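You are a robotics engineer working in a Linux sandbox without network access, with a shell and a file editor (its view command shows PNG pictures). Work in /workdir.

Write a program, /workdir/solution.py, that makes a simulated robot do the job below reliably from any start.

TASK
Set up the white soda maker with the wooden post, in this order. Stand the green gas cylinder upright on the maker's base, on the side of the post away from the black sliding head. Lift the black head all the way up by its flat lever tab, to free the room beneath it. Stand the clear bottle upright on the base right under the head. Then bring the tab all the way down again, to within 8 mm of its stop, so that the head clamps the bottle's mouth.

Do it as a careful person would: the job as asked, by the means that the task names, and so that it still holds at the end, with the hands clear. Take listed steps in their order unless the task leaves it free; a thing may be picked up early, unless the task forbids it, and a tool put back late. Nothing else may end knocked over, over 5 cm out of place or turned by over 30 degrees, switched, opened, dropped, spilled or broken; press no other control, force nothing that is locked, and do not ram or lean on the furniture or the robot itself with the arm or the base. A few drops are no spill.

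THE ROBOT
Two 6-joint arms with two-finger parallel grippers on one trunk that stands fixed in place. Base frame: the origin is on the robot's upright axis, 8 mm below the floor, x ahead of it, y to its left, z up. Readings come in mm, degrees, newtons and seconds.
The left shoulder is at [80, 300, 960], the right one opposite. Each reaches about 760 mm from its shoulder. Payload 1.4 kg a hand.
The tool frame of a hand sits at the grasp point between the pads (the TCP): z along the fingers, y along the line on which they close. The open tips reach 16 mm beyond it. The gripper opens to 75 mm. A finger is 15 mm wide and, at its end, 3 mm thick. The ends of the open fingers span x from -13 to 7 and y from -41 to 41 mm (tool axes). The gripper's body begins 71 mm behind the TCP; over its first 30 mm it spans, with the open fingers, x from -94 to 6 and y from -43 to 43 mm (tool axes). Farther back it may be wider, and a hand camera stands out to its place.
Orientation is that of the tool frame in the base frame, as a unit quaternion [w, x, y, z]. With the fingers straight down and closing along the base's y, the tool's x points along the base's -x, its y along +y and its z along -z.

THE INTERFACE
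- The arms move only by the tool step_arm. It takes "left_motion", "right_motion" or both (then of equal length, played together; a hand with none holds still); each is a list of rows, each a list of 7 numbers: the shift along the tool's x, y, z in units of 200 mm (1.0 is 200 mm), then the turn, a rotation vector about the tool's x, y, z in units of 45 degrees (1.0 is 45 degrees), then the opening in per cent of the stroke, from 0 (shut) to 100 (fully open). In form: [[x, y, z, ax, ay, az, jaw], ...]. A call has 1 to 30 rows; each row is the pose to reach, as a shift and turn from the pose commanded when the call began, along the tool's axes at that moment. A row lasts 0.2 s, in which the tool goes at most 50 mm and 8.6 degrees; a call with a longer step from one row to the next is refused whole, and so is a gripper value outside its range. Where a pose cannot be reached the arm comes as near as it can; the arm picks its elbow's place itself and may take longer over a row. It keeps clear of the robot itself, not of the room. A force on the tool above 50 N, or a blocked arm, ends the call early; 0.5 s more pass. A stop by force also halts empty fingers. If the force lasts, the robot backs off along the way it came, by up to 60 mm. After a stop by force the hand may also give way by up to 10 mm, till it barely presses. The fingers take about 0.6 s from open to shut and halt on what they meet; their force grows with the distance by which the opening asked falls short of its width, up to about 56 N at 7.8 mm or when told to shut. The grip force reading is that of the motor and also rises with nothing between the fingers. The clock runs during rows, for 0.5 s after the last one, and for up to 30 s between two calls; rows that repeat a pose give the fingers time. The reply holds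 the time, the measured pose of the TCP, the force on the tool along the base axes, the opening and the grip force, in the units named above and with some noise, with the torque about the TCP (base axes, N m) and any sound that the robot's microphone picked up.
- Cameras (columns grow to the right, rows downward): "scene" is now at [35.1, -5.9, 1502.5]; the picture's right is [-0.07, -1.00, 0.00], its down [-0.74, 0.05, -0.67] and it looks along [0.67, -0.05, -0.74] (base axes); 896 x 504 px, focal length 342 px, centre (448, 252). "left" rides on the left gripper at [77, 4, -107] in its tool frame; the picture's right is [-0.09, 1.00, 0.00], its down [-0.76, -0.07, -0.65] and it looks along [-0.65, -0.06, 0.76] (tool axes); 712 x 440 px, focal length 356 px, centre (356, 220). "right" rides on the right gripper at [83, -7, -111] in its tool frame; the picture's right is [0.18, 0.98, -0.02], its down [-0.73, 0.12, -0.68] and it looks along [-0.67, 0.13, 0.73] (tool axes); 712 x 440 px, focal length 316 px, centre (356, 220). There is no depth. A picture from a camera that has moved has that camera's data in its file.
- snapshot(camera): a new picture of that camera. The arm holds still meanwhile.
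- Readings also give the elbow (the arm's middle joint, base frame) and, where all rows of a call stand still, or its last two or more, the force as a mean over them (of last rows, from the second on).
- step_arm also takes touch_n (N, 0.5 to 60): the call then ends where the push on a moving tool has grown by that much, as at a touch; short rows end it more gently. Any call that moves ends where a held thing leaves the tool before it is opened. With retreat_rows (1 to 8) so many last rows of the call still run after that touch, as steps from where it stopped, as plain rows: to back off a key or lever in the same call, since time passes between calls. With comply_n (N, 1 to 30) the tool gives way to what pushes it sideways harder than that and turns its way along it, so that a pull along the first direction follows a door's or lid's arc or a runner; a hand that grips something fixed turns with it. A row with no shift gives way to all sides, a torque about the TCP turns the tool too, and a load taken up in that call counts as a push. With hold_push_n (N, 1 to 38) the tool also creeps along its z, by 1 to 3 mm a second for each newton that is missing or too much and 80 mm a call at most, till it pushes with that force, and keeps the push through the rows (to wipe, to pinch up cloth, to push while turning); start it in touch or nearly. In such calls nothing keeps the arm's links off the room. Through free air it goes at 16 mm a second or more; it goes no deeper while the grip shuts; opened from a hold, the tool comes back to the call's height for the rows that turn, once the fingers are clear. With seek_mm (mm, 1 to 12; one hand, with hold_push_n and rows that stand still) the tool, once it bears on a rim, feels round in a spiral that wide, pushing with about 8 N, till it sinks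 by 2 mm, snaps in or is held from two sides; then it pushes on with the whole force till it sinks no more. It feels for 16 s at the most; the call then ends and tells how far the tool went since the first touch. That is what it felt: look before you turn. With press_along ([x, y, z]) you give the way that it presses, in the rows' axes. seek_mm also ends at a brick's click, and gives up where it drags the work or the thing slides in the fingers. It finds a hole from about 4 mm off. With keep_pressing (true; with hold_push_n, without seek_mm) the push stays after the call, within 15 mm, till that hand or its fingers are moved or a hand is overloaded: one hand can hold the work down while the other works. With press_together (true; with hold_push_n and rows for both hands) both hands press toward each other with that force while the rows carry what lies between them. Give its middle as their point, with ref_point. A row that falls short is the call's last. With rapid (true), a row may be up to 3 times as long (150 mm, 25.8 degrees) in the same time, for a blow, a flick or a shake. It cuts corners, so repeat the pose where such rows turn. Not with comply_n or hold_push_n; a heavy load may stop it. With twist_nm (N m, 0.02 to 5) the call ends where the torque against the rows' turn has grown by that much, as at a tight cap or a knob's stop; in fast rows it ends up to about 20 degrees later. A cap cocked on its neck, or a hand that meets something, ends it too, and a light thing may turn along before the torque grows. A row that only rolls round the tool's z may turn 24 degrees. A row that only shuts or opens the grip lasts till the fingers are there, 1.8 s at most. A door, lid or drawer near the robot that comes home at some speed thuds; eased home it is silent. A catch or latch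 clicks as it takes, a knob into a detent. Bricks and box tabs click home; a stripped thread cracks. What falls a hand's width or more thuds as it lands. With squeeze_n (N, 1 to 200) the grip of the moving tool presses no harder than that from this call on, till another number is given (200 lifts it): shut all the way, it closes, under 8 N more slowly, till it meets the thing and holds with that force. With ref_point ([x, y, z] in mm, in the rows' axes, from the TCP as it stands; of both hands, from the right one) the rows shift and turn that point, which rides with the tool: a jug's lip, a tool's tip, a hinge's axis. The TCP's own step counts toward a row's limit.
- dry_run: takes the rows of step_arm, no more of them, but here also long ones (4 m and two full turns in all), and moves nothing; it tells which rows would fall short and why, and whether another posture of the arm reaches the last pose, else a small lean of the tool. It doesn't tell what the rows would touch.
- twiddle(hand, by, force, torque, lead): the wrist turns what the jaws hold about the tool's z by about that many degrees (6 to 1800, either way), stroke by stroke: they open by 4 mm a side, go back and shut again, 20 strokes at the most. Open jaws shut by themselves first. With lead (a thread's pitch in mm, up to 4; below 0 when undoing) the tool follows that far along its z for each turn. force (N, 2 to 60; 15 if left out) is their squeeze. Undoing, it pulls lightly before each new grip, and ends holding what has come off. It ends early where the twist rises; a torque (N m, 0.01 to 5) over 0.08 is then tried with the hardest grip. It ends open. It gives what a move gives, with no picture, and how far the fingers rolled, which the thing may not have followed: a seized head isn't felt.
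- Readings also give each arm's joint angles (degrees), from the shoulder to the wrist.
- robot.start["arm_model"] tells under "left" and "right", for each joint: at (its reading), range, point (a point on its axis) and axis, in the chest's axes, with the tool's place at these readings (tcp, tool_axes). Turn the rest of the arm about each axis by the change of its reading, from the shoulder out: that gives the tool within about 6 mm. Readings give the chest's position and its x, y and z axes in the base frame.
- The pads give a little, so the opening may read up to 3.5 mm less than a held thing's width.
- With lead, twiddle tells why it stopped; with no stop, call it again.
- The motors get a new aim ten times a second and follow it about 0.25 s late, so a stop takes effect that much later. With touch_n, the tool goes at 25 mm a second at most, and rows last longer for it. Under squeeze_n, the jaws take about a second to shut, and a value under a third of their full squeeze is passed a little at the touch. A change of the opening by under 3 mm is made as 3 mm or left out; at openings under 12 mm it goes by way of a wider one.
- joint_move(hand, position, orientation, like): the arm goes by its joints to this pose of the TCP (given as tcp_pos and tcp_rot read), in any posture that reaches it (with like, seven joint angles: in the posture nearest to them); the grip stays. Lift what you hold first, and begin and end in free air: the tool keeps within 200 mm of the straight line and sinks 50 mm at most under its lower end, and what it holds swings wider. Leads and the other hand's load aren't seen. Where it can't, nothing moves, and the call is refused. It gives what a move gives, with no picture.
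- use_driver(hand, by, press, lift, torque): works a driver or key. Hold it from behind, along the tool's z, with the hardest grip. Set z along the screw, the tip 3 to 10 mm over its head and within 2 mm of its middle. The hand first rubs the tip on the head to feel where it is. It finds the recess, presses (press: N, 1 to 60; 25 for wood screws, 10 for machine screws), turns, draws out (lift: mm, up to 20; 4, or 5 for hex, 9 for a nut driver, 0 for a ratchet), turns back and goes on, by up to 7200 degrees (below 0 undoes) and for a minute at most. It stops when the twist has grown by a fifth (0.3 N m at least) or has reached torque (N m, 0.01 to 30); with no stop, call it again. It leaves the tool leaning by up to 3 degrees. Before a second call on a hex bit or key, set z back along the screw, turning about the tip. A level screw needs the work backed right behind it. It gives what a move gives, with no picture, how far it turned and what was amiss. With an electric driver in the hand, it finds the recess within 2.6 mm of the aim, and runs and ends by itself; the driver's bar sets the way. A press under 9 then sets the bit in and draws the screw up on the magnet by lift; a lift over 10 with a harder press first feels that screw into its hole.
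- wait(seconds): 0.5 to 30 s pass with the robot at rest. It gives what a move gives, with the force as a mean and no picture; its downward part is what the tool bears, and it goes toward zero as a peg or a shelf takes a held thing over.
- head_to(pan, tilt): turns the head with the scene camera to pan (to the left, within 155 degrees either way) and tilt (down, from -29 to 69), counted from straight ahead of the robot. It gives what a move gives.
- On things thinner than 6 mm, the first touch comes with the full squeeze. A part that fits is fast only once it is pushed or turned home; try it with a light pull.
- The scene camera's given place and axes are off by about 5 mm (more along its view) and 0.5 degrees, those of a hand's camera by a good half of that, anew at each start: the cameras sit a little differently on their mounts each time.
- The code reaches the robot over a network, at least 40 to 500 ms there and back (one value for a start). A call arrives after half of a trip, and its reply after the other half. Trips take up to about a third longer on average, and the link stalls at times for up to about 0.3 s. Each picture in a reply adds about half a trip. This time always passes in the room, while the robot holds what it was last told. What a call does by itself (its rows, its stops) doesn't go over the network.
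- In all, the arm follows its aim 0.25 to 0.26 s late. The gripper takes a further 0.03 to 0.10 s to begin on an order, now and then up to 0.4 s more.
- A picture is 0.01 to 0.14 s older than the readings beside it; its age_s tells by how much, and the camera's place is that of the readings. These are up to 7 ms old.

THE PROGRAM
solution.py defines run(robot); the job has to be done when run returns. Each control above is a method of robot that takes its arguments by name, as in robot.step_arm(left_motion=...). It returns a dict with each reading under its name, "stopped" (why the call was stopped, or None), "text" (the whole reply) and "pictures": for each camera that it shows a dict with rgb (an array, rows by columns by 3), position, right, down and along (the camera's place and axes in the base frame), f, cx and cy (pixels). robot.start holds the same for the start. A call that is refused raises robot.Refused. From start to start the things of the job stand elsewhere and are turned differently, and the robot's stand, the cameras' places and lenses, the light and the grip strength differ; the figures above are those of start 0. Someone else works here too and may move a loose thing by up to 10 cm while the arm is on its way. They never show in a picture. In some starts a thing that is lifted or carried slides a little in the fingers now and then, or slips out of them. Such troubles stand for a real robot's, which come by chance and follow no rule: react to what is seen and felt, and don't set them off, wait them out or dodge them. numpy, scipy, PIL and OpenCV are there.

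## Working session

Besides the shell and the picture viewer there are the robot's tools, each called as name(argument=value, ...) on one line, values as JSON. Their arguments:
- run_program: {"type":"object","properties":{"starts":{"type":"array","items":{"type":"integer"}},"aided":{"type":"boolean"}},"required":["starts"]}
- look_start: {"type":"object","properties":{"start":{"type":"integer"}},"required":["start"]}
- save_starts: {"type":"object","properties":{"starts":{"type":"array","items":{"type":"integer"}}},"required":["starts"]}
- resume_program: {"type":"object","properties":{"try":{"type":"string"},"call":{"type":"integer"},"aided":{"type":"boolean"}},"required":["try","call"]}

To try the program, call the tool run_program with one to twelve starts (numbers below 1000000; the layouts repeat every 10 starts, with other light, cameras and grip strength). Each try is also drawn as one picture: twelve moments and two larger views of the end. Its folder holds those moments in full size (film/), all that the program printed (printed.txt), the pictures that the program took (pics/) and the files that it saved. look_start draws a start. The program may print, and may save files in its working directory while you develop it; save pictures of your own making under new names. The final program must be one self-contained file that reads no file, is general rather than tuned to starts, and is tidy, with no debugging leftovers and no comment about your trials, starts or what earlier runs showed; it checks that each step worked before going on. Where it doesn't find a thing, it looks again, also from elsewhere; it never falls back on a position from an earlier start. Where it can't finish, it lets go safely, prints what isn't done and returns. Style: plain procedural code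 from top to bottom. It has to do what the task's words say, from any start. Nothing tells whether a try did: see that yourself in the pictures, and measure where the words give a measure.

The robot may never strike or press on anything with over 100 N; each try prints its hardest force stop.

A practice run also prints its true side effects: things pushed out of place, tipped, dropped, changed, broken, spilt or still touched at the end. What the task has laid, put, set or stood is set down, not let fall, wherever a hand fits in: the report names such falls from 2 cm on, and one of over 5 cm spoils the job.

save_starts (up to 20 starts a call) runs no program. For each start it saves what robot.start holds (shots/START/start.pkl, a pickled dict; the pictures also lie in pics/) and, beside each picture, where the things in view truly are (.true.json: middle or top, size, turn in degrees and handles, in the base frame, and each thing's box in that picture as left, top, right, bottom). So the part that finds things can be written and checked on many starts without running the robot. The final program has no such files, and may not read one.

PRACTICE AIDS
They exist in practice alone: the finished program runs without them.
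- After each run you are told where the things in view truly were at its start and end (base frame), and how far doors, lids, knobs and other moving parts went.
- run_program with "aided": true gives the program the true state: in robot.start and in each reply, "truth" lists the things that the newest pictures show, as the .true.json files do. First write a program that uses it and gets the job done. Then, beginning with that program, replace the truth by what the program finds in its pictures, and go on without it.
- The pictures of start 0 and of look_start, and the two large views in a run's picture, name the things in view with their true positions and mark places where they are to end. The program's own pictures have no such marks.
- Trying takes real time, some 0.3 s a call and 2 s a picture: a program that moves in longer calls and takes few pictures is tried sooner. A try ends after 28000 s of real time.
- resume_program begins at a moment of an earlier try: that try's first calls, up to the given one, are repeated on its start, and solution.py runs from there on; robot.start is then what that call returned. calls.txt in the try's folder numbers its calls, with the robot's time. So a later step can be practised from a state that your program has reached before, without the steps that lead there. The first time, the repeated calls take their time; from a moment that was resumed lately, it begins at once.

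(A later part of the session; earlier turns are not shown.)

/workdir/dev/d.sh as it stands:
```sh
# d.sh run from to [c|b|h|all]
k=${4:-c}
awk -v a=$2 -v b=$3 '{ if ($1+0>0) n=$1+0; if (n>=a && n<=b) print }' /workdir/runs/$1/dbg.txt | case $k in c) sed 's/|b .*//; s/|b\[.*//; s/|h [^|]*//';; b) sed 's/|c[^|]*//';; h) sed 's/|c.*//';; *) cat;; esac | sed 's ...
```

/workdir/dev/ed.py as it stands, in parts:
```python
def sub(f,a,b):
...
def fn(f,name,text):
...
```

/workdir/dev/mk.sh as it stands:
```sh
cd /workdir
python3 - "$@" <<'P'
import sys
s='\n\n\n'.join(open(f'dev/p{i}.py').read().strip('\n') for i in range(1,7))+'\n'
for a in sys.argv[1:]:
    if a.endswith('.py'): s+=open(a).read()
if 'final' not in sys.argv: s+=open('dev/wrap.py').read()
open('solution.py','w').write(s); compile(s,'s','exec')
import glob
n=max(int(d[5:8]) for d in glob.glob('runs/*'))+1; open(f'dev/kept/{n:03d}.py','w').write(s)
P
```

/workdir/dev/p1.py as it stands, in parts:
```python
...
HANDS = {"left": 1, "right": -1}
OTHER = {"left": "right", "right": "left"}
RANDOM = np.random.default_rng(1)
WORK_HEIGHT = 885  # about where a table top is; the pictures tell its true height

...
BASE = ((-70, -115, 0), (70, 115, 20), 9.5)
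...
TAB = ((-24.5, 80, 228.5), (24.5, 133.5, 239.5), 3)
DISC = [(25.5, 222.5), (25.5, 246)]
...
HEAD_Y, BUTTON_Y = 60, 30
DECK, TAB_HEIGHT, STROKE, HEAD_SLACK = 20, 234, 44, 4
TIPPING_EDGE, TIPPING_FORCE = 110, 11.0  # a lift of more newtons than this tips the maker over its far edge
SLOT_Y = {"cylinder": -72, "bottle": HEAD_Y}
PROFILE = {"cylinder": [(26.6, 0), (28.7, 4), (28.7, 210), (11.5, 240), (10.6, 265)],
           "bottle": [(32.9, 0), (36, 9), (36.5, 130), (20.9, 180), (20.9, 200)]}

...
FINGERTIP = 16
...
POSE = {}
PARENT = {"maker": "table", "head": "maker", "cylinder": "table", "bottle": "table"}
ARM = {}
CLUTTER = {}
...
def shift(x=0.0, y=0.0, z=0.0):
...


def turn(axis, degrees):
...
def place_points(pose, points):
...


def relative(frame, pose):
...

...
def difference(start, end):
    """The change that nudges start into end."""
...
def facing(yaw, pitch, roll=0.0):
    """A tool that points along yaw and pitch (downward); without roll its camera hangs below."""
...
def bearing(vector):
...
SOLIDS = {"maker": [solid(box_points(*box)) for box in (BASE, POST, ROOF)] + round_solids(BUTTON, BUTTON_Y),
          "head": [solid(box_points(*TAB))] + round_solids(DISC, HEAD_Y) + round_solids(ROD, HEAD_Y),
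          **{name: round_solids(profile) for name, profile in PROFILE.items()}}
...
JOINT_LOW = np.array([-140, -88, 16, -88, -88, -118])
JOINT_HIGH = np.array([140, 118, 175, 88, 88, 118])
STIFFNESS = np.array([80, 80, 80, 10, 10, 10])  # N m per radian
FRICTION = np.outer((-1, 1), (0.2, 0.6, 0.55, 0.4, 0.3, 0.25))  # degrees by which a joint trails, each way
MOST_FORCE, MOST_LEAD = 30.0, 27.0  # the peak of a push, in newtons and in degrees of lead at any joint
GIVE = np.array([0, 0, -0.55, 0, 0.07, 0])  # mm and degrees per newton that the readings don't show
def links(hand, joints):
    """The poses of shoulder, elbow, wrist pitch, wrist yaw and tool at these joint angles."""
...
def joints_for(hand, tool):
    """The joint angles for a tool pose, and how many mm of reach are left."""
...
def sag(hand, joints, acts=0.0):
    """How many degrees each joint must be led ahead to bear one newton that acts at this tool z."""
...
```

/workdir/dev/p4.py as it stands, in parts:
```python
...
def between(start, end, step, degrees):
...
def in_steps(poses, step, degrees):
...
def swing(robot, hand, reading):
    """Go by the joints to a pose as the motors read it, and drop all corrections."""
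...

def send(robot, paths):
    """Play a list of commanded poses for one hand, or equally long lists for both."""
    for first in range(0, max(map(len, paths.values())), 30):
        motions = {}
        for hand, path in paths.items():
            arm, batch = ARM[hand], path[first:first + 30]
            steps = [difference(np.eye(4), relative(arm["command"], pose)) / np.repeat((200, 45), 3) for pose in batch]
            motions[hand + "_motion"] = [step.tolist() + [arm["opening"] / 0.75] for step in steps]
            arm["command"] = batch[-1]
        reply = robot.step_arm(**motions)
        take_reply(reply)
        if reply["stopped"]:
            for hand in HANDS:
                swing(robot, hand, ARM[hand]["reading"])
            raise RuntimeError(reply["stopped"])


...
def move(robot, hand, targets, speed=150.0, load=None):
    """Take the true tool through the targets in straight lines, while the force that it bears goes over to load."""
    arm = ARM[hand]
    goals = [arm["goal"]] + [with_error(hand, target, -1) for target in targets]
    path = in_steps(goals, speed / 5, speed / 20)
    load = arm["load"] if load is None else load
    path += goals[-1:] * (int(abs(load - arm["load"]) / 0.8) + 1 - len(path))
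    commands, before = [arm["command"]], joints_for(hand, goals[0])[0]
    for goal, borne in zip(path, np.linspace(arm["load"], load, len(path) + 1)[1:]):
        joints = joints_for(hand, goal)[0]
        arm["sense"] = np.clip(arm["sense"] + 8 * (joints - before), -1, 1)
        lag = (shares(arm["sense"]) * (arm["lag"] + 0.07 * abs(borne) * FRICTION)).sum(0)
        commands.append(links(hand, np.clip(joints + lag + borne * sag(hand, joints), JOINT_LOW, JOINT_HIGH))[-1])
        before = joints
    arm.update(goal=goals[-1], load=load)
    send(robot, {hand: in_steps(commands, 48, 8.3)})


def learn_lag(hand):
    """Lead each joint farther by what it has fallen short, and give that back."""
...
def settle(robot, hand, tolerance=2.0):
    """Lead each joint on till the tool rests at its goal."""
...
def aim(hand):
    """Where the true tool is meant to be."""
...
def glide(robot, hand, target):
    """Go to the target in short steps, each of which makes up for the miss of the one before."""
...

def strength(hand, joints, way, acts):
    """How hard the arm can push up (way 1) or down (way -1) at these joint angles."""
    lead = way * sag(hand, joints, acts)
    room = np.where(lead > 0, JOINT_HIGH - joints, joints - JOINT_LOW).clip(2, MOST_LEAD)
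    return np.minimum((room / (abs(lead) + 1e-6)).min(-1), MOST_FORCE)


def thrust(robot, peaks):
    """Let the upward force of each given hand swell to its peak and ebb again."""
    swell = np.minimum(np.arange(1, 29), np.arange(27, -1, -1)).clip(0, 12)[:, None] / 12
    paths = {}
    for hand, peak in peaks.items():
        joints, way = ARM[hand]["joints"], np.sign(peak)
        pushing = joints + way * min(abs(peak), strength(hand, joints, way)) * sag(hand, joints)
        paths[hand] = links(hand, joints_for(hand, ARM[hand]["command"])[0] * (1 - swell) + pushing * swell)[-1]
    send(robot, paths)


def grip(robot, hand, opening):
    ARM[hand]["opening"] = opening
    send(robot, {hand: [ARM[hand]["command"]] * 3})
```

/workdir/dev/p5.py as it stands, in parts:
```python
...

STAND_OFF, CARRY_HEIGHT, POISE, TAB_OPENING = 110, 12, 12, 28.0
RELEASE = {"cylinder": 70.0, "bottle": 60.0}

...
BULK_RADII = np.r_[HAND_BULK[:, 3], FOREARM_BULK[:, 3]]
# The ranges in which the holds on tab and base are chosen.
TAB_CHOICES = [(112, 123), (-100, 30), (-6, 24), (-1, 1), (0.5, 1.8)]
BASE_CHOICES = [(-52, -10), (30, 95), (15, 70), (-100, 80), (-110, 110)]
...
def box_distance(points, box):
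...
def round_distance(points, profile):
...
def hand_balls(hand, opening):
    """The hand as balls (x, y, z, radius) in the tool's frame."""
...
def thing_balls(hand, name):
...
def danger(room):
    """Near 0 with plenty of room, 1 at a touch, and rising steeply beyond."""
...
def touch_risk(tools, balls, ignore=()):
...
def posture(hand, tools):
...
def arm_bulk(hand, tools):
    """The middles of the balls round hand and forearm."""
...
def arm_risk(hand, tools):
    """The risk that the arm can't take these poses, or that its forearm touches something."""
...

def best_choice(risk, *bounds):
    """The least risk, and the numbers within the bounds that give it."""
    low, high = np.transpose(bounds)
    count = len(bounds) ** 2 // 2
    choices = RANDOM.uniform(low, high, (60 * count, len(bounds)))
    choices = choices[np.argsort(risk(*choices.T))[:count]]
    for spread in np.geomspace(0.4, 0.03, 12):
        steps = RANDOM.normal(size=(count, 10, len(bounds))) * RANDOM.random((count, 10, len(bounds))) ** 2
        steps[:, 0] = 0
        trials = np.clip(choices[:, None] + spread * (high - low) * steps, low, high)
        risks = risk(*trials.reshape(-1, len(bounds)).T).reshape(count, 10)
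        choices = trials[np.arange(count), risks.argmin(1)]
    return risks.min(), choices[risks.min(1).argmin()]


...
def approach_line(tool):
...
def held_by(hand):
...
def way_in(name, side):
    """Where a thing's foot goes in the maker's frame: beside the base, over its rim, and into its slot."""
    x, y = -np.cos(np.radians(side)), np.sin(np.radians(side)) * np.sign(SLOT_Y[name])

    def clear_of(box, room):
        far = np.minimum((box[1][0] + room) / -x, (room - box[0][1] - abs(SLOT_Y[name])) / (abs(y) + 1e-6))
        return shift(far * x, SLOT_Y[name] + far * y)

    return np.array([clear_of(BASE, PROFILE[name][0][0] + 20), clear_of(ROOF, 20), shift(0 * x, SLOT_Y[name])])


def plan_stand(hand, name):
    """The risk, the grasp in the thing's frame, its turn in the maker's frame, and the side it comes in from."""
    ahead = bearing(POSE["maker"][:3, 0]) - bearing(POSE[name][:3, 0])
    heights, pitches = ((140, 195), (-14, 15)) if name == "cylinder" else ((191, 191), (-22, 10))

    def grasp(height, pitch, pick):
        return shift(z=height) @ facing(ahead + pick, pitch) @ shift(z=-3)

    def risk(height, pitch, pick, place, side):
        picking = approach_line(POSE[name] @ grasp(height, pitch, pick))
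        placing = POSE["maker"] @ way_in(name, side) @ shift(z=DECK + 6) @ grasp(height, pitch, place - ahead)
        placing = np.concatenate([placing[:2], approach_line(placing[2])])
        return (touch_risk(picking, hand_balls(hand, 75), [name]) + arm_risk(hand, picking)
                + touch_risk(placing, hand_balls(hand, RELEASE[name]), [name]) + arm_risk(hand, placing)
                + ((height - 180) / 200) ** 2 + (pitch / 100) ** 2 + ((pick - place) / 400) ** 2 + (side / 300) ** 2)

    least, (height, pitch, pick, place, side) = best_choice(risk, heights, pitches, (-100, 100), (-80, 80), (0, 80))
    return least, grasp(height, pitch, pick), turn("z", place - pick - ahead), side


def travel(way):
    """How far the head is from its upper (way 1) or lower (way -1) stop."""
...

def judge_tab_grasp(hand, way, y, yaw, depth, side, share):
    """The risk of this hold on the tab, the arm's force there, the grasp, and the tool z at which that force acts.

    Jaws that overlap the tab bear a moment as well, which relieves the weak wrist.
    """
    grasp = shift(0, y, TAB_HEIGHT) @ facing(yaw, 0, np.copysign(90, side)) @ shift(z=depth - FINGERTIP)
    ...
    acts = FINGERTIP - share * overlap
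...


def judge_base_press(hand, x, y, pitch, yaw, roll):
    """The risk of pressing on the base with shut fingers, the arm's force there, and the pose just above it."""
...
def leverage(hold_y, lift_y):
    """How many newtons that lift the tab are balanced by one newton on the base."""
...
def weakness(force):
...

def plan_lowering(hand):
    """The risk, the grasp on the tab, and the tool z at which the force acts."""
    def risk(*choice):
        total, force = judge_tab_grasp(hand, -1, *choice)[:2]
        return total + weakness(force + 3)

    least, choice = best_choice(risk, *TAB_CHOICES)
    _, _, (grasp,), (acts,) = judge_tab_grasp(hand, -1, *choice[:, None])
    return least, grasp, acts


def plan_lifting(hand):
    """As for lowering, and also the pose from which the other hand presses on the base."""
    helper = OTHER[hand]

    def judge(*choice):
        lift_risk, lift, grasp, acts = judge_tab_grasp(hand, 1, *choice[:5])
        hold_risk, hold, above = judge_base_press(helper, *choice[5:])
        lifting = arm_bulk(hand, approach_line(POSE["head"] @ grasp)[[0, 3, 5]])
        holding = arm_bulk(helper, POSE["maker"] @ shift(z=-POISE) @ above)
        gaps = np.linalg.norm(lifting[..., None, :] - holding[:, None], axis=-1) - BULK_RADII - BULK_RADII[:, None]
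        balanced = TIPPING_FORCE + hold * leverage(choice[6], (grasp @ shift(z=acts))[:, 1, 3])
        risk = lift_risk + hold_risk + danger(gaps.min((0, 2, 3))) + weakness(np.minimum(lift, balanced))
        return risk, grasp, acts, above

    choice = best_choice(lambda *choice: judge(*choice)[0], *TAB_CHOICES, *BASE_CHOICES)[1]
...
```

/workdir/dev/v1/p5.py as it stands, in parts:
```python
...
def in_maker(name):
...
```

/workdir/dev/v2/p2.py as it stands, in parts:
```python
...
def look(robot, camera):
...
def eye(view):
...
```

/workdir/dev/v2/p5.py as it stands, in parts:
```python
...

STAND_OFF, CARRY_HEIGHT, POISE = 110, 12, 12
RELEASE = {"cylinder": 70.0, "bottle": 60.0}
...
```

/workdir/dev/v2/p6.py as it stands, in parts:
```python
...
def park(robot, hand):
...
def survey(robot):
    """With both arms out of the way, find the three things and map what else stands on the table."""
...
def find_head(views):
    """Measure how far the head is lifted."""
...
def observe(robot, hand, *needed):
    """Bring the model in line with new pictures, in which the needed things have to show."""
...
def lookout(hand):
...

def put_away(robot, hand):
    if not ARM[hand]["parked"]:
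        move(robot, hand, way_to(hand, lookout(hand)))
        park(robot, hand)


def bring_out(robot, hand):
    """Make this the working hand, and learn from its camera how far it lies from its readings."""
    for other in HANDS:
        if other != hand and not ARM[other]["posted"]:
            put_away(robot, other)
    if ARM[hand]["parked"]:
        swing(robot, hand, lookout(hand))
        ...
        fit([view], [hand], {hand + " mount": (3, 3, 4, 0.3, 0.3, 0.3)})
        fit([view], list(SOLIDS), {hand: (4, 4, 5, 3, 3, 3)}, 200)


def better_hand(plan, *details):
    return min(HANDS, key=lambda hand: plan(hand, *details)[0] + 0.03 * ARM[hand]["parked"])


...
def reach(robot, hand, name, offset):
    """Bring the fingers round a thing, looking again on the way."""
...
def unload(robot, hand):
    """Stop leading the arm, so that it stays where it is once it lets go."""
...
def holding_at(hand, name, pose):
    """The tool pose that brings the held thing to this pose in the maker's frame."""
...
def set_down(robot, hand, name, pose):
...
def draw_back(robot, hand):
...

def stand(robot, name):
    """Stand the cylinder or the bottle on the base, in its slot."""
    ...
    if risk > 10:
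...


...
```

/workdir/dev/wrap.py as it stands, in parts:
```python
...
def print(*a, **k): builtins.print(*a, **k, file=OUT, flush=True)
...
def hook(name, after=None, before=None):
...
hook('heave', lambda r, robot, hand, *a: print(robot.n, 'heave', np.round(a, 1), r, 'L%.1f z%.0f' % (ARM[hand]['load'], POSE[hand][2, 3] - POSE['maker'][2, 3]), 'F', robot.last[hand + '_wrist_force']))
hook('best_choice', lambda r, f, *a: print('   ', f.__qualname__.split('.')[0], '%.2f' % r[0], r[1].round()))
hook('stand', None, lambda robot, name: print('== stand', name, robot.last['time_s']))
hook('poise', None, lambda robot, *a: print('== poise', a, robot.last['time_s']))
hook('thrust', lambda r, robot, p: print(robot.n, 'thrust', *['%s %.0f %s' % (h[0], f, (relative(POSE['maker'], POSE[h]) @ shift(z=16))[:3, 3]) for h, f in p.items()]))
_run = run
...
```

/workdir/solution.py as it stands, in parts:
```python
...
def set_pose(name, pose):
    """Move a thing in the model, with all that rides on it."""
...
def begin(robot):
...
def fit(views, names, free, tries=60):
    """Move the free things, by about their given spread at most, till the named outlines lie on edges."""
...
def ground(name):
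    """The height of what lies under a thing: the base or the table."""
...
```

```bash
cd /workdir/dev; export OMP_NUM_THREADS=1 OPENBLAS_NUM_THREADS=1; python3 - <<'P'
from ed import *
import re
# ---- p4
fn('p4.py','strength','''
def strength(hand, joints, way, acts):
    """How hard the arm can push up (way 1) or down (way -1) with a force that acts at this tool z."""
    lead = way * sag(hand, joints, acts)
    room = np.where(lead > 0, JOINT_HIGH - joints, joints - JOINT_LOW).clip(2, MOST_LEAD)
    return (room / (abs(lead) + 1e-6)).min(-1)
''')
fn('p4.py','thrust','''
def thrust(robot, peaks):
    """Let the upward force of each given hand swell to its peak and ebb again.

    Jaws that hold something bear a moment too, so their force may act nearer to the weak wrist.
    """
    swell = np.minimum(np.arange(1, 29), np.arange(27, -1, -1)).clip(0, 12)[:, None] / 12
    paths = {}
    for hand, peak in peaks.items():
        arm, way = ARM[hand], np.sign(peak)
        places = np.linspace(0, -90, 31) if arm["width"] > 4 else np.array([FINGERTIP])
        forces = np.minimum(strength(hand, arm["joints"], way, places), abs(peak))
        pushing = arm["joints"] + way * forces.max() * sag(hand, arm["joints"], places[forces.argmax()])
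        paths[hand] = links(hand, joints_for(hand, arm["command"])[0] * (1 - swell) + pushing * swell)[-1]
    send(robot, paths)
''')
sub('p4.py','''        if reply["stopped"]:
            for hand in HANDS:
                swing(robot, hand, ARM[hand]["reading"])
            raise RuntimeError(reply["stopped"])
''','''        if reply["stopped"]:
            give_up(robot, reply["stopped"])
''')
sub('p4.py','''def send(robot, paths):''','''def give_up(robot, reason):
    """Let both arms rest where they are, and break off the present step."""
    for hand in HANDS:
        swing(robot, hand, ARM[hand]["reading"])
    raise RuntimeError(reason)


def send(robot, paths):''')
sub('p4.py','''    send(robot, {hand: in_steps(commands, 48, 8.3)})
''','''    send(robot, {hand: in_steps(commands, 48, 8.3)})
    if np.linalg.norm(difference(arm["reading"], arm["goal"])[:3]) > 35:
        give_up(robot, f"the {hand} hand is held up")
''')
# ---- p5
fn('p5.py','judge_tab_grasp','''
def judge_tab_grasp(hand, way, y, yaw, depth, side):
    """The risk of this hold on the tab, the force that the arm has there, and the grasp."""
    grasp = shift(0, y, TAB_HEIGHT) @ facing(yaw, 0, np.copysign(90, side)) @ shift(z=depth - FINGERTIP)
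    overlap = depth + 1 / np.maximum(np.cos(np.radians(yaw)) / TAB[1][0], np.sin(np.radians(yaw)) / (y - TAB[1][1]))
    coming = approach_line(POSE["head"] @ grasp)
    tools = np.concatenate([coming, shift(z=way * travel(way)) @ coming[:3]])
    from_disc = round_distance(place_points(grasp, hand_balls(hand, 0)[:, :3]) - (0, HEAD_Y, 0), DISC).min(-1)
    risk = (touch_risk(tools, hand_balls(hand, RELEASE["head"]), ["head"]) + arm_risk(hand, tools[[0, 5, 6]])
            + danger(from_disc) + danger(overlap - 10))
    return risk, strength(hand, posture(hand, tools[::6])[0], way, FINGERTIP - 1.6 * overlap).min(0), grasp
''')
fn('p5.py','plan_lowering','''
def plan_lowering(hand):
    """The risk, and the grasp on the tab."""
    def judge(*choice):
        risk, force, grasp = judge_tab_grasp(hand, -1, *choice)
        return risk + weakness(force + 3), grasp

    return best_choice(judge, *TAB_CHOICES)
''')
fn('p5.py','plan_lifting','''
def plan_lifting(hand):
    """The risk, the grasp on the tab, and the pose from which the other hand presses on the base."""
    def judge(*choice):
        lift_risk, lift, grasp = judge_tab_grasp(hand, 1, *choice[:4])
        hold_risk, hold, above = judge_base_press(OTHER[hand], *choice[4:])
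        lifting = arm_bulk(hand, approach_line(POSE["head"] @ grasp)[[0, 3, 5]])
        holding = arm_bulk(OTHER[hand], POSE["maker"] @ shift(z=-POISE) @ above)
        gaps = np.linalg.norm(lifting[..., None, :] - holding[:, None], axis=-1) - BULK_RADII - BULK_RADII[:, None]
        force = np.minimum(lift, TIPPING_FORCE + hold * leverage(above[:, 1, 3], grasp[:, 1, 3]))
        return lift_risk + hold_risk + danger(gaps.min((0, 2, 3))) + weakness(force), grasp, above

    return best_choice(judge, *TAB_CHOICES, *BASE_CHOICES)
''')
fn('p5.py','best_choice','''
def best_choice(judge, *bounds):
    """Seek the numbers within the bounds to which judge gives the least risk; return all that it says of them."""
    low, high = np.transpose(bounds)
    count = len(bounds) ** 2 // 2
    choices = RANDOM.uniform(low, high, (60 * count, len(bounds)))
    choices = choices[np.argsort(judge(*choices.T)[0])[:count]]
    for spread in np.geomspace(0.5, 0.03, 3 * len(bounds)):
        steps = RANDOM.normal(size=(count, 10, len(bounds))) * RANDOM.random((count, 10, len(bounds))) ** 2
        steps[:, 0] = 0
        trials = np.clip(choices[:, None] + spread * (high - low) * steps, low, high)
        verdict = judge(*trials.reshape(-1, len(bounds)).T)
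        choices = trials[np.arange(count), verdict[0].reshape(count, 10).argmin(1)]
    return [column[verdict[0].argmin()] for column in verdict]
''')
fn('p5.py','way_to','''
def way_to(hand, target, most_risk=25):
    """Poses that lead to the target, bowed out as far as it takes to pass all things."""
    line = np.array(between(aim(hand), target, 20, 6))
    bow = np.sin(np.linspace(0, np.pi, len(line) + 1)[1:, None]).clip(0) ** 0.8
    held, balls = held_by(hand), hand_balls(hand, max(ARM[hand]["width"], ARM[hand]["opening"]))

    def judge(x, y, z):
        tools = shift(bow * x, bow * y, bow * z) @ line[:, None]
        risk = touch_risk(tools, balls + (0, 0, 0, 8), held) + arm_risk(hand, tools) + (x * x + y * y + z * z) / 3e5
        for name in held:
            risk += touch_risk(tools, thing_balls(hand, name) + (0, 0, 0, 4), (name, "table")) + z / 100
        return risk, tools.swapaxes(0, 1)

    least, poses = best_choice(judge, (-200, 100), (-200, 200), (0, 30 if held else 200))
    if least > most_risk:
        raise RuntimeError(f"the {hand} hand has no clear way")
    return list(poses)
''')
fn('p5.py','plan_stand','''
def plan_stand(hand, name):
    """The risk, the grasp in the thing's frame, and the thing's poses on its way in."""
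    ahead = bearing(POSE["maker"][:3, 0]) - bearing(POSE[name][:3, 0])
    heights, pitches = ((140, 195), (-14, 15)) if name == "cylinder" else ((191, 191), (-22, 10))

    def judge(height, pitch, pick, place, side):
        grasp = shift(z=height) @ facing(ahead + pick, pitch) @ shift(z=-3)
        stations = way_in(name, side) @ turn("z", place - pick - ahead)
        picking = approach_line(POSE[name] @ grasp)
        placing = POSE["maker"] @ shift(z=DECK + 6) @ stations @ grasp
        placing = np.concatenate([placing[:2], approach_line(placing[2])])
        risk = (touch_risk(picking, hand_balls(hand, 75), [name]) + arm_risk(hand, picking)
                + touch_risk(placing, hand_balls(hand, RELEASE[name]), [name]) + arm_risk(hand, placing)
                + ((height - 180) / 200) ** 2 + (pitch / 100) ** 2 + ((pick - place) / 400) ** 2 + (side / 300) ** 2)
        return risk, grasp, stations.swapaxes(0, 1)

    return best_choice(judge, heights, pitches, (-100, 100), (-80, 80), (0, 80))
''')
sub('p5.py','STAND_OFF, CARRY_HEIGHT, POISE, TAB_OPENING = 110, 12, 12, 28.0','STAND_OFF, CARRY_HEIGHT, POISE = 110, 12, 12')
sub('p5.py','"bottle": 60.0}','"bottle": 60.0, "head": 28.0}')
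sub('p5.py',', (-1, 1), (0.5, 1.8)]',', (-1, 1)]')
sub('p1.py','MOST_FORCE, MOST_LEAD = 30.0, 27.0','MOST_FORCE, MOST_LEAD = 30.0, 26.0')
# ---- p6
fn('p6.py','put_away','''
def put_away(robot, hand):
    if not ARM[hand]["parked"]:
        move(robot, hand, way_to(hand, lookout(hand), np.inf))
        park(robot, hand)
''')
sub('p6.py','''    for other in HANDS:
        if other != hand and not ARM[other]["posted"]:
            put_away(robot, other)
''','''    if not ARM[OTHER[hand]]["posted"]:
        put_away(robot, OTHER[hand])
''')
fn('p6.py','better_hand','''
def best_plan(planner, *details):
    """The hand that runs the smaller risk, followed by its plan."""
    plans = {hand: planner(hand, *details) for hand in HANDS}
    hand = min(HANDS, key=lambda hand: plans[hand][0] + 0.03 * ARM[hand]["parked"])
    if plans[hand][0] > 10:
        raise RuntimeError("neither hand has room for it")
    return hand, *plans[hand][1:]
''')
fn('p6.py','pick_up','''
def take_hold(robot, hand, name, grasp, opening, width):
    ARM[hand]["opening"] = opening
    reach(robot, hand, name, grasp)
    grip(robot, hand, 0.0)
    if abs(ARM[hand]["width"] - width) > 7:
        raise RuntimeError(f"the fingers did not get the {name}")


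def pick_up(robot, hand, name, grasp):
    radii, heights = np.transpose(PROFILE[name])
    take_hold(robot, hand, name, grasp, 75.0, 2 * np.interp(grasp[2, 3], heights, radii))
    PARENT[name] = hand
    in_hand = relative(POSE[hand], POSE[name])
    set_pose(name, POSE[hand] @ shift(y=-(in_hand @ grasp)[1, 3]) @ in_hand)
    if not heave(robot, hand, 3 if ground(name) else CARRY_HEIGHT - 4):
        raise RuntimeError(f"the {name} does not come up")
''')
fn('p6.py','heave','''
def heave(robot, hand, height):
    """Raise the tool by this much, with a force that grows as far as needed. Tells whether it got there."""
    arm = ARM[hand]
    start, level, gone, gain = aim(hand), POSE[hand][2, 3], 0.0, 0.0
    while gone < height and arm["load"] < 20:
        move(robot, hand, [shift(z=min(gone + 8, height + 4)) @ start], 50, arm["load"] + 0.8 * (gain < 3))
        gain = POSE[hand][2, 3] - level - gone
        gone += gain
    return gone >= height
''')
s=open('p6.py').read()
s=s[:s.index('def stand(')]+'''def off_slot(name):
    return np.linalg.norm(in_maker(name) - (0, SLOT_Y[name], DECK))


def carry_in(robot, hand, name, stations):
    """Take the held thing low over the table to the base, over its rim and into its slot."""
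    beside, over_rim, slot = stations
    stages = [(2, slot)]
    observe(robot, hand, name)
    if off_slot(name) > 45:
        move(robot, hand, way_to(hand, holding_at(hand, name, shift(z=ground(name) + CARRY_HEIGHT) @ beside)), 90)
        move(robot, hand, [holding_at(hand, name, shift(z=DECK + 12) @ beside)], 50)
        observe(robot, hand, "maker", name)
        move(robot, hand, [holding_at(hand, name, shift(z=DECK + 12) @ beside)], 50)
        settle(robot, hand)
        stages.insert(0, (9, over_rim))
    for height, pose in stages:
        glide(robot, hand, holding_at(hand, name, shift(z=DECK + height) @ pose))
        observe(robot, hand, "maker", name)
        glide(robot, hand, holding_at(hand, name, shift(z=DECK + 2) @ pose))
    set_down(robot, hand, name, shift(z=DECK) @ slot)


def stand(robot, name):
    """Stand the cylinder or the bottle in its slot on the base."""
    for _ in range(3):
        hand, grasp, stations = best_plan(plan_stand, name)
        bring_out(robot, hand)
        pick_up(robot, hand, name, grasp)
        carry_in(robot, hand, name, stations)
        draw_back(robot, hand)
        observe(robot, hand, "maker", name)
        if off_slot(name) < SLOT_SLACK[name]:
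            return
    raise RuntimeError(f"the {name} stands {off_slot(name):.0f} mm off its place")


def slide_head(robot, hand, grasp, way):
    """Draw the tab up (way 1) or down (way -1) in ever harder strokes, till the head rests against its stop."""
    bring_out(robot, hand)
    take_hold(robot, hand, "head", grasp, RELEASE["head"], TAB[1][2] - TAB[0][2])
    start, level, distance = aim(hand), POSE[hand][2, 3], travel(way)
    helper, limit = OTHER[hand], MOST_FORCE
    balance = leverage(in_maker(helper)[1], grasp[1, 3])
    if ARM[helper]["posted"]:
        limit = min(limit, TIPPING_FORCE + 3 + balance * strength(helper, ARM[helper]["joints"], -1, FINGERTIP))
    force, gone, stalls = 7.0, 0.0, 0
    while stalls < 2:
        move(robot, hand, [shift(z=way * (gone + 10)) @ start], 40, way * 2.0)
        peaks = {hand: way * force}
        if ARM[helper]["posted"]:
            peaks[helper] = -np.clip((force - 4) / balance, 8, MOST_FORCE)
        thrust(robot, peaks)
        gain = way * (POSE[hand][2, 3] - level) - gone
        gone += gain
        if ARM[hand]["width"] < 4 or gone > distance + 15:
            raise RuntimeError("the fingers have lost the tab")
        stalls += gain < 1 and (gone > distance - 7 or force >= limit)
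        force = min(force + 3 * (gain < 5 and not stalls), limit)
    unload(robot, hand)
    grip(robot, hand, RELEASE["head"])
    draw_back(robot, hand)
    set_pose("head", shift(z=way * min(gone, distance)) @ POSE["head"])
    find_head(observe(robot, hand, "maker"))
    if travel(way) > HEAD_SLACK:
        raise RuntimeError(f"the head is {travel(way):.0f} mm short of its stop")


def lift_head(robot):
    """One hand lifts the tab while the other keeps the maker's base on the table."""
    hand, grasp, above = best_plan(plan_lifting)
    helper = OTHER[hand]
    bring_out(robot, helper)
    ARM[helper]["opening"] = 0.0
    reach(robot, helper, "maker", above)
    move(robot, helper, [shift(z=-POISE) @ aim(helper)], 40)
    move(robot, helper, [], load=-8.0)
    ARM[helper]["posted"] = True
    slide_head(robot, hand, grasp, 1)
    put_away(robot, hand)
    stop_pressing(robot, helper)
    draw_back(robot, helper)


def stop_pressing(robot, hand):
    ARM[hand]["posted"] = False
    move(robot, hand, [], load=0.0)
    move(robot, hand, [shift(z=POISE + 5) @ aim(hand)], 40)


def lower_head(robot):
    slide_head(robot, *best_plan(plan_lowering), -1)


# ---------------------------------------------------------------- the whole job

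STEPS = [("stand the gas cylinder on the base", stand, "cylinder"),
         ("lift the head", lift_head),
         ("stand the bottle under the head", stand, "bottle"),
         ("bring the head down on the bottle", lower_head)]


def steps_left():
    head_up, head_down = travel(1) <= HEAD_SLACK, travel(-1) <= HEAD_SLACK
    bottle_in = off_slot("bottle") < SLOT_SLACK["bottle"] + 6 * (not head_up)
    done = (off_slot("cylinder") < SLOT_SLACK["cylinder"] + 6, head_up or bottle_in, bottle_in, bottle_in and head_down)
    return [step for step, is_done in zip(STEPS, done) if not is_done]


def let_go(robot, hand):
    """Put down what the hand holds, where it stands firmly, and draw the open hand back."""
    arm = ARM[hand]
    for name in held_by(hand):
        if arm["width"] > 15:
            x, y, z = in_maker(name)
            on_base = box_distance(np.array([x, y, DECK / 2]), BASE) < -9
            while not on_base and box_distance(np.array([x, y, 0]), BASE) < PROFILE[name][1][0] + 8:
                x -= 5
            turned = turn("z", bearing(relative(POSE["maker"], POSE[name])[:3, 0]))
            move(robot, hand, [holding_at(hand, name, shift(x, y, z) @ turned)], 50)
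            set_down(robot, hand, name, shift(x, y, DECK * on_base) @ turned)
        else:
            PARENT[name] = "table"
            grip(robot, hand, RELEASE[name])
    if arm["posted"]:
        stop_pressing(robot, hand)
    unload(robot, hand)
    if arm["width"] > arm["opening"] + 4:
        grip(robot, hand, min(arm["width"] + 18, 75.0))
    if POSE[hand][0, 3] > 450:
        draw_back(robot, hand)


def clear_hands(robot):
    """Empty both hands and park them beside the trunk."""
    for hand in sorted(HANDS, key=lambda hand: ARM[hand]["posted"]):
        if ARM[hand]["parked"]:
            continue
        if CLUTTER:
            let_go(robot, hand)
            put_away(robot, hand)
        else:
            move(robot, hand, [shift(270 - POSE[hand][0, 3], 0, 35) @ POSE[hand]])
            park(robot, hand)


def run(robot):
    begin(robot)
    steps = list(STEPS)
    for rounds_left in range(ROUNDS, -1, -1):
        try:
            clear_hands(robot)
            survey(robot)
            steps = steps_left()
            if not steps:
                print("The soda maker is set up.")
                return
            while steps and rounds_left:
                _, action, *arguments = steps[0]
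                action(robot, *arguments)
                steps.pop(0)
        except (RuntimeError, robot.Refused) as trouble:
            print(f"Broke off: {trouble}.")
    print("Not done: " + ("; ".join(step[0] for step in steps) or "the final check") + ".")
'''
open('p6.py','w').write(s)
sub('p1.py','SLOT_Y = {"cylinder": -72, "bottle": HEAD_Y}\n','SLOT_Y = {"cylinder": -72, "bottle": HEAD_Y}\nSLOT_SLACK = {"cylinder": 11, "bottle": 7}\n')
sub('p1.py','WORK_HEIGHT = 885','ROUNDS = 7  # how often the job is begun anew from a fresh look\nWORK_HEIGHT = 885')
sub('p5.py','PROFILE[name][0][0] + 20','PROFILE[name][1][0] + 18')
sub('p6.py','''        fit([view], list(SOLIDS), {hand: (4, 4, 5, 3, 3, 3)}, 200)
''','''        fit([view], list(SOLIDS), {hand: (4, 4, 5, 3, 3, 3)}, 200)
    observe(robot, hand, "maker")
''')
# ---- wrapper
sub('wrap.py',"""hook('best_choice', lambda r, f, *a: print('   ', f.__qualname__.split('.')[0], '%.2f' % r[0], r[1].round()))""",
"""_bc = best_choice
def best_choice(f, *b):
    r = _bc(lambda *c: (*f(*c), np.transpose(c)), *b); print('   ', f.__qualname__.split('.')[0], '%.2f' % r[0], r[-1].round(1)); return r[:-1]""")
sub('wrap.py',"hook('poise', None, lambda robot, *a: print('== poise', a, robot.last['time_s']))","hook('slide_head', None, lambda robot, h, g, w: print('== poise', (h, 'up' if w > 0 else 'down'), robot.last['time_s']))")
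sub('wrap.py',"""*['%s %.0f %s' % (h[0], f, (relative(POSE['maker'], POSE[h]) @ shift(z=16))[:3, 3])""","""*['%s %.0f %s w%.1f p%.1f' % (h[0], f, (relative(POSE['maker'], POSE[h]) @ shift(z=16))[:3, 3], ARM[h]['width'], -57.3 * POSE[h][2, 2])""")
sub('sum.py',"'Could|","'Broke|")
P
cd ..; bash dev/mk.sh; python3 -m pyflakes solution.py 2>&1 | head
```

```text
python3.13: No module named pyflakes
```

run_program(starts=[9], aided=true)

```text
start 9: the program ran to its end; ended at 1270 s after 636 calls; force stops 0; side effects: none; picture: runs/017_start9/film.png
truly, at the start (base frame, mm): gas cylinder middle [585.0, -247.0, 1013.0], turned -11.0 degrees; soda maker gas cylinder bay top [720.0, 12.0, 901.0], turned -179.0 degrees; soda maker sealing head middle [717.0, 161.0, 1115.0], slid to 44.0 (shut 0.0, open 44.0); soda bottle middle [645.0, 314.0, 981.0], turned 94.0 degrees; soda maker bottle stand top [717.0, 142.0, 901.0], turned -179.0 degrees; tin of tomatoes middle [742.0, -255.0, 936.0], turned 34.0 degrees; soda maker middle [719.0, 82.0, 1048.0], turned -179.0 degrees
truly, at the end (base frame, mm): gas cylinder middle [722.0, 12.0, 1033.0], turned 6.0 degrees; soda maker gas cylinder bay top [722.0, 13.0, 901.0], turned -180.0 degrees; soda maker sealing head middle [722.0, 162.0, 1119.0], slid to 40.4 (shut 0.0, open 44.0); soda bottle middle [645.0, 314.0, 981.0], turned 94.0 degrees; soda maker bottle stand top [722.0, 143.0, 901.0], turned -180.0 degrees
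truly, parts that move: soda maker sealing head slides from 0 (shut) to 44 (open) mm: 44 at the start, 39.9 to 44 on the way, 40.4 at the end; soda maker gas button slides from 0 (shut) to 6 (open) mm: -0 at the start, -0 to -0 on the way, -0 at the end
```

```bash
cd /workdir; python3 dev/sum.py 017; bash dev/d.sh 017_start9 10 78 c | cut -c1-150;  bash dev/d.sh 017_start9 79 135 h | cut -c1-150
```

```text
9 F up 27 down 0 |h 3.9 T3.6 |c[0 -71 20]0 d[0 0 0]0 |b[-76 231 0]0 d[1 0 0]0 lu lu lu lu lu lu lu
    130 Broke off: the head is 43 mm short of its stop.
    210 Broke off: the head is 43 mm short of its stop.
    292 Broke off: the head is 42 mm short of its stop.
    372 Broke off: the head is 41 mm short of its stop.
    453 Broke off: the head is 41 mm short of its stop.
    532 Broke off: the head is 41 mm short of its stop.
    612 Broke off: the head is 40 mm short of its stop.
    636 Not done: lift the head; stand the bottle under the head; bring the head down on the bottle.
18 survey |m[2 0 4 1] |c[-142 -325 0]0 d[-3 2 1]0 
 plan_stand 1.67 [140.1 -8.4 -39.1 11.5 36.7]
 plan_stand 0.28 [164.2 -6.7 29.1 47.3 6.2]
22 obs r e[-2.5 -1.6 0.1 0.2 1.2 6.7] miss[2 -3 -3] L0.0 w75 |m 87/75[2 1 4 1] |c 87/86[-142 -325 0]0 d[-3 2 1]0 
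 way_to 0.02 [ 3.5 11.9 11.7]
25 obs r e[3.2 2.3 -0.3 0.4 0.7 7.1] miss[-2 0 -2] L0.0 w75 |m 86/87[1 1 4 0] |c 85/96[-141 -325 0]0 d[-2 1 1]0 
28 obs r e[2.9 0.3 -0.8 0.7 0.8 6.9] miss[-1 1 0] L0.0 w75 |m 86/87[1 1 4 0] |c 85/98[-142 -325 0]0 d[-2 1 1]0 
31 obs r e[3.5 0.6 -0 0.7 1.2 6.7] miss[-1 0 0] L0.0 w75 |m 86/88[1 1 4 0] |c 78/98[-141 -325 0]0 d[-2 1 1]0 
43 heave [8] True L8.0 z177 F [-0.3, -0.1, -13.0]
45 obs r e[4.1 1.9 -0.2 0.6 1 7.2] miss[-1 1 1] L8.0 w58 |m 85/89[1 1 4 0] |c 84/93[-138 -322 13]1 d[-1 1 -1]1 
 way_to 0.08 [-40 5.3 0 ]
49 obs r e[3.3 0 -4.3 0.7 1.7 6.8] miss[-2 2 -1] L8.0 w58 |m 86/90[1 1 4 1] |c 86/95[-118 -88 27]1 d[1 1 -1]1 
58 obs r e[1.8 3.7 -3.6 0.3 1.4 6.7] miss[0 1 0] L8.0 w58 |m 86/88[1 1 4 1] |c 86/92[-70 -75 31]0 d[0 1 -1]0 
67 obs r e[1.6 4.7 -3.4 0.5 1.7 6.8] miss[-1 0 1] L8.0 w58 |m 84/94[1 1 4 1] |c 88/91[-1 -72 22]0 d[-1 0 0]0 
74 obs r e[1.9 3.1 -2.9 0.5 1.5 6.8] miss[1 -1 -4] L0.0 w70 |m 85/92[1 1 4 0] |c 94/91[0 -71 20]0 d[-1 0 0]0 
 plan_lifting 1.53 [112 -42.2 -5 0.7 -51.9 35 29.8 16.7 91.4]
 plan_lifting 520.84 [112 14.6 -6 0.3 -39.2 48.2 20.9 4.5 -86 ]
76 obs r e[2 3 -3 0.5 1.5 6.8] miss[1 -1 -4] L0.0 w70 |m 84/92[1 1 4 0] |c 95/91[0 -71 20]0 d[-1 0 0]0 
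 way_to 7.20 [-21.1 -9.5 68 ]
79 obs r e[3.1 -3.3 0.4 1.3 1 4.9] miss[1 -1 0] L0.0 w0 |m 83/89[1 1 4 1] |h 88/0 -0.1 T0.0 
83 obs r e[3.5 -3.1 0.2 0.9 1.2 4.7] miss[0 0 1] L0.0 w0 |m 82/97[1 1 4 1] |h 88/0 0.1 T0.0 
87 obs r e[2.8 -1.2 -0.4 0.7 1.3 4.7] miss[0 0 1] L0.0 w0 |m 82/95[1 1 4 1] |h 89/0 0.1 T0.0 
== poise ('left', 'up') 133.1
96 obs l e[-2.3 0.5 1.7 -0.2 0.3 -2.7] miss[2 3 -3] L0.0 w75 |m 80/81[1 1 4 0] |h 86/57 -0.4 T0.0 
 way_to 0.09 [-15.7 -19.9 2.7]
99 obs l e[2.4 1.6 -1.8 -0.3 0.5 -2.7] miss[-1 1 0] L0.0 w28 |m 81/87[1 1 4 1] |h 86/79 -0.3 T0.0 
102 obs l e[2.5 4.4 -1.8 -0.6 0.7 -2.6] miss[0 0 2] L0.0 w28 |m 81/86[1 1 4 1] |h 86/76 -0.4 T0.0 
105 obs l e[3.2 4.6 -2.5 -0.6 0.9 -2.5] miss[-1 1 1] L0.0 w28 |m 82/92[1 1 4 1] |h 80/76 -0.3 T0.0 
109 thrust l 7 [ -3.8 115.9 234.8] w11.5 p0.8 r -8 [-51.8 36.4 20.5] w0.0 p28.0
111 thrust l 10 [ -3.6 115.6 234.9] w11.5 p1.1 r -10 [-51.6 36.7 19.9] w0.0 p27.9
113 thrust l 13 [ -3.5 116 235.4] w11.5 p1.1 r -15 [-51.5 37 20.4] w0.0 p27.9
115 thrust l 16 [ -3.3 116 235.2] w11.5 p1.1 r -20 [-51.5 36.7 20 ] w0.0 p28.1
117 thrust l 19 [ -3.5 115.9 235.7] w11.5 p1.1 r -25 [-51.5 36.8 20 ] w0.0 p27.8
119 thrust l 22 [ -3.6 116 236.2] w11.5 p1.2 r -30 [-51.5 36.9 19.9] w0.0 p27.6
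121 thrust l 25 [ -3.5 116 236 ] w11.5 p1.2 r -30 [-51.4 36.9 20.1] w0.0 p27.8
123 thrust l 26 [ -3.3 115.9 235.9] w11.5 p1.2 r -30 [-51.4 36.9 20.2] w0.0 p27.6
125 thrust l 26 [ -3.2 116 236.1] w11.5 p1.0 r -30 [-51.2 37.1 20.2] w0.0 p27.6
130 obs l e[2.7 1.9 -2.7 -0.3 0.6 -2.7] miss[0 0 -2] L0.0 w28 |m 80/88[2 1 4 0] |h 86/74 1.0 T1.3 
Broke off: the head is 43 mm short of its stop.
 way_to 0.02 [ 4.7 -20.9 0.4]
 way_to 0.02 [ 3.6 1.1 20.3]
```

```bash
cd /workdir; export OMP_NUM_THREADS=1; cat > dev/mkres.py <<'P'
# mkres.py run n body.py -> /tmp/e.py with the state at obs n embedded
import pickle,sys,base64
S=pickle.load(open(f'/workdir/runs/{sys.argv[1]}/states.pkl','rb'))[int(sys.argv[2])]
open('/tmp/e.py','w').write('''

def restore():
    import pickle,base64
    p,a,par=pickle.loads(base64.b64decode(%r)); POSE.update(p); ARM.update(a); PARENT.update(par)
def lead(h,F,P):
    q=ARM[h]['joints']; T=links(h,q+0.1*np.eye(7,6))[-1]; loc=np.linalg.inv(POSE[h])@POSE['maker']@np.r_[P,1]
    X=(T@loc)[:,:3]; return np.degrees((X[:6]-X[6])@(POSE['maker'][:3,:3]@F)/np.radians(.1)/1000/STIFFNESS)
'''%base64.b64encode(pickle.dumps(S[:3]))+open(sys.argv[3]).read())
P
cat > dev/e8.py <<'P'
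def run(robot):
    restore(); h,g='left','right'
    settle(robot,h); grip(robot,h,0.); tip=lambda k:(relative(POSE['maker'],POSE[k])@shift(z=16))[:3,3]
    along=lambda a:(relative(POSE['maker'],POSE[h])@shift(z=a))[:3,3]
    Q={k:ARM[k]['joints'] for k in HANDS}; C={k:joints_for(k,ARM[k]['command'])[0] for k in HANDS}; R={k:ARM[k]['reading'] for k in HANDS}
    def show(tag):
        look(robot,'scene'); t=TRUTH['soda maker sealing head']; print(tag,*[difference(R[k],ARM[k]['reading']) for k in HANDS],'w',ARM[h]['width'],'up %.1f'%(44-t['now']),t['centre'])
    def static(L):
        s=np.minimum(np.arange(1,11),8)[:,None]/8
        send(robot,{k:links(k,joints_for(k,ARM[k]['command'])[0]*(1-s)+(Q[k]+L[k])*s)[-1] for k in HANDS})
    up=np.array([0,0,1.]); T=[(F,a,H,{h:lead(h,F*up,along(a)),g:lead(g,-H*up,tip(g))}) for F,a,H in
       [(6,0,1),(8,0,1),(10,0,1),(12,0,1),(6,0,14),(14,-50,14),(16,-50,14),(17.5,-50,14),(17.5,-70,14),(6,0,8)]]
    for F,a,H,L in T: static(L); show('static %s %d %d y%.0f lead %.0f %.0f'%(F,a,H,along(a)[1],L[h][3],L[g][3]))
    static({k:C[k]-Q[k] for k in HANDS})
    sw=np.minimum(np.arange(1,29),np.arange(27,-1,-1)).clip(0,12)[:,None]/12
    for F,a,dy,H,Hx in [(24,-38,0,21,0),(24,-38,-20,21,0),(24,-38,0,26,9),(27,-60,-20,26,9)]:
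        L={h:lead(h,F*up,along(a)+[0,dy,0]),g:lead(g,np.array([.82*Hx,.57*Hx,-H]),tip(g))}
        send(robot,{k:links(k,(ARM[k]['joints']+C[k]-Q[k])*(1-sw)+(ARM[k]['joints']+L[k])*sw)[-1] for k in HANDS}); show('thrust %s lead %.0f %.0f'%((F,a,dy,H,Hx),L[h][3],L[g][3]))
P
python3 dev/mkres.py 017_start9 105 dev/e8.py; bash dev/mk.sh /tmp/e.py; sed -n 103,108p runs/017_start9/calls.txt | cut -c1-100
```

```text
103 144.9 s step_arm
104 145.0 s snapshot
105 145.2 s snapshot
106 146.3 s step_arm
107 147.7 s step_arm
108 148.9 s step_arm
```

resume_program(try="017_start9", call=105, aided=true)

```text
start 9: the program ran to its end; ended at 202 s after 30 calls; force stops 0; side effects: soda maker is still touched; soda maker head is still touched; picture: runs/018_start9/film.png
truly, at the start (base frame, mm): gas cylinder middle [585.0, -247.0, 1013.0], turned -11.0 degrees; soda maker gas cylinder bay top [720.0, 12.0, 901.0], turned -179.0 degrees; soda maker sealing head middle [717.0, 161.0, 1115.0], slid to 44.0 (shut 0.0, open 44.0); soda bottle middle [645.0, 314.0, 981.0], turned 94.0 degrees; soda maker bottle stand top [717.0, 142.0, 901.0], turned -179.0 degrees; tin of tomatoes middle [742.0, -255.0, 936.0], turned 34.0 degrees; soda maker middle [719.0, 82.0, 1048.0], turned -179.0 degrees
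truly, at the end (base frame, mm): gas cylinder middle [721.0, 11.0, 1033.0], turned 8.0 degrees; soda maker gas cylinder bay top [721.0, 12.0, 901.0], turned -179.0 degrees; soda maker sealing head middle [717.0, 161.0, 1116.0], slid to 42.9 (shut 0.0, open 44.0); soda bottle middle [645.0, 314.0, 981.0], turned 94.0 degrees; soda maker bottle stand top [717.0, 142.0, 901.0], turned -179.0 degrees; soda maker gas button middle [718.0, 112.0, 1221.0], slid to -0.0 (shut 0.0, open 6.0); soda maker middle [719.0, 82.0, 1048.0], turned -179.0 degrees; tin of tomatoes middle [742.0, -255.0, 936.0], turned 34.0 degrees
truly, parts that move: soda maker sealing head slides from 0 (shut) to 44 (open) mm: 44 at the start, 42.9 to 44 on the way, 42.9 at the end; soda maker gas button slides from 0 (shut) to 6 (open) mm: -0 at the start, -0 to -0 on the way, -0 at the end
```

```bash
cd /workdir; cat runs/018*/dbg.txt | sed 's/  */ /g' | cut -c1-200
```

```text
static 6 0 1 y128 lead -8 1 [-0.6 0.7 4. 0.1 -0.5 -0. ] [ 1.6 1. 5.8 0.8 -1. -0. ] w 11.5 up 0.0 [717.0, 161.0, 1115.0]
static 8 0 1 y127 lead -11 1 [-0.8 0.3 5.2 -0. -0.7 -0. ] [ 1.6 1. 5.8 0.8 -1. -0. ] w 11.5 up 0.0 [717.0, 161.0, 1115.0]
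static 10 0 1 y127 lead -13 1 [-0.6 0.3 6.2 0. -0.9 -0. ] [ 1.6 1.1 5.8 0.8 -1. -0. ] w 11.5 up 0.1 [717.0, 161.0, 1115.0]
static 12 0 1 y128 lead -16 1 [-0.9 0.6 7.5 -0. -1.1 -0. ] [ 1.6 1.1 5.8 0.8 -1. -0. ] w 11.5 up 0.1 [717.0, 161.0, 1115.0]
static 6 0 14 y128 lead -8 18 [-0.5 1.3 4. 0.1 -0.5 -0. ] [-1.9 1. -3.6 -0.5 0.5 0.4] w 11.5 up 0.2 [717.0, 161.0, 1115.0]
static 14 -50 14 y161 lead -15 18 [-1. 0.8 7.6 0. -1.1 0. ] [-1.9 1. -3.6 -0.5 0.5 0.4] w 11.5 up 0.2 [717.0, 161.0, 1115.0]
static 16 -50 14 y161 lead -18 18 [-1. 0.5 8.7 0.1 -1.2 0. ] [-1.9 1. -3.6 -0.5 0.5 0.4] w 11.5 up 0.3 [717.0, 161.0, 1115.0]
static 17.5 -50 14 y161 lead -19 18 [-1.1 0.6 9.6 0.1 -1.3 0.1] [-1.9 1. -3.6 -0.5 0.5 0.4] w 11.5 up 0.4 [717.0, 161.0, 1115.0]
static 17.5 -70 14 y174 lead -18 18 [-1. 0.4 9.2 0.1 -1.3 0.1] [-1.9 0.9 -3.6 -0.5 0.5 0.4] w 11.5 up 0.5 [717.0, 161.0, 1115.0]
static 6 0 8 y128 lead -8 11 [-0.5 0.7 4.1 -0.1 -0.6 -0. ] [-1.1 1.6 0.3 -0.3 -0.2 0.3] w 11.5 up 0.5 [717.0, 161.0, 1115.0]
thrust (24, -38, 0, 21, 0) lead -28 28 [ 0.1 -0.3 0.3 -0.2 0. 0.1] [ 0.5 0.5 0.3 -0.6 0.4 -0. ] w 11.5 up 0.6 [717.0, 161.0, 1116.0]
thrust (24, -38, -20, 21, 0) lead -28 28 [ 0.1 -0.2 0.6 -0.2 0. 0.1] [ 0.7 0.6 0.5 -0.9 0.6 0.1] w 11.5 up 0.8 [717.0, 161.0, 1116.0]
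thrust (24, -38, 0, 26, 9) lead -28 27 [ 0.1 -0.3 0.9 -0.2 0. 0.1] [ 0.9 0.7 -0.6 -1.1 0.5 0.2] w 11.5 up 0.9 [717.0, 161.0, 1116.0]
thrust (27, -60, -20, 26, 9) lead -29 27 [ 0.3 -0.2 0.7 -0.2 0.2 0.1] [ 2. 1.2 -0.2 -1. 0.3 0.1] w 11.5 up 1.1 [717.0, 161.0, 1116.0]
```

```bash
cd /workdir; export OMP_NUM_THREADS=1; python3 - <<'P'
s=open('dev/e8.py').read()
s=s[:s.index("    up=np.array")].replace("t['centre'])","t['centre'],robot.last['left_wrist_force'],robot.last['right_wrist_force'])")+'''    def leads(F,a,H,D): return {h:lead(h,np.array([0,H,0.]),along(6))+lead(h,np.array([0,0,F]),along(a)),g:lead(g,np.array([0,-.5*H,-D]),tip(g))}
    for c in [(17,-60,5,14),(20,-75,7,14),(23,-90,9,14),(26,-105,11,14),(29,-120,13,14),(6,0,0,8)]:
        L=leads(*c); static(L); show('static %s lead %.0f %.0f'%(c,L[h][3],L[g][3]))
        if abs(difference(R[h],ARM[h]['reading'])[3:]).max()>4: static(leads(6,0,0,8)); break
    static({k:C[k]-Q[k] for k in HANDS})
    sw=np.minimum(np.arange(1,29),np.arange(27,-1,-1)).clip(0,12)[:,None]/12
    for c in [(27,-70,10,20),(30,-85,12,20),(33,-100,14,20)]:
        L=leads(*c)
        send(robot,{k:links(k,(ARM[k]['joints']+C[k]-Q[k])*(1-sw)+(ARM[k]['joints']+L[k])*sw)[-1] for k in HANDS}); show('thrust %s lead %s %.0f'%(c,L[h],L[g][3]))
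    print(Q)
'''
open('dev/e9.py','w').write(s)
P
python3 dev/mkres.py 017_start9 105 dev/e9.py; bash dev/mk.sh /tmp/e.py
```

```text
(no output)
```

resume_program(try="017_start9", call=105, aided=true)

```text
start 9: the program ran to its end; ended at 154 s after 6 calls; force stops 0; side effects: soda maker head is still touched; picture: runs/019_start9/film.png
truly, at the start (base frame, mm): gas cylinder middle [585.0, -247.0, 1013.0], turned -11.0 degrees; soda maker gas cylinder bay top [720.0, 12.0, 901.0], turned -179.0 degrees; soda maker sealing head middle [717.0, 161.0, 1115.0], slid to 44.0 (shut 0.0, open 44.0); soda bottle middle [645.0, 314.0, 981.0], turned 94.0 degrees; soda maker bottle stand top [717.0, 142.0, 901.0], turned -179.0 degrees; tin of tomatoes middle [742.0, -255.0, 936.0], turned 34.0 degrees; soda maker middle [719.0, 82.0, 1048.0], turned -179.0 degrees
truly, at the end (base frame, mm): gas cylinder middle [721.0, 12.0, 1033.0], turned 8.0 degrees; soda maker sealing head middle [716.0, 162.0, 1115.0], slid to 43.9 (shut 0.0, open 44.0); soda bottle middle [645.0, 314.0, 981.0], turned 94.0 degrees; soda maker bottle stand top [716.0, 143.0, 901.0], turned -178.0 degrees; soda maker gas button middle [717.0, 113.0, 1221.0], slid to -0.0 (shut 0.0, open 6.0); soda maker middle [718.0, 83.0, 1048.0], turned -178.0 degrees; tin of tomatoes middle [742.0, -255.0, 936.0], turned 34.0 degrees
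truly, parts that move: soda maker sealing head slides from 0 (shut) to 44 (open) mm: 44 at the start, 43.9 to 44 on the way, 43.9 at the end; soda maker gas button slides from 0 (shut) to 6 (open) mm: -0 at the start, -0 to -0 on the way, -0 at the end
```

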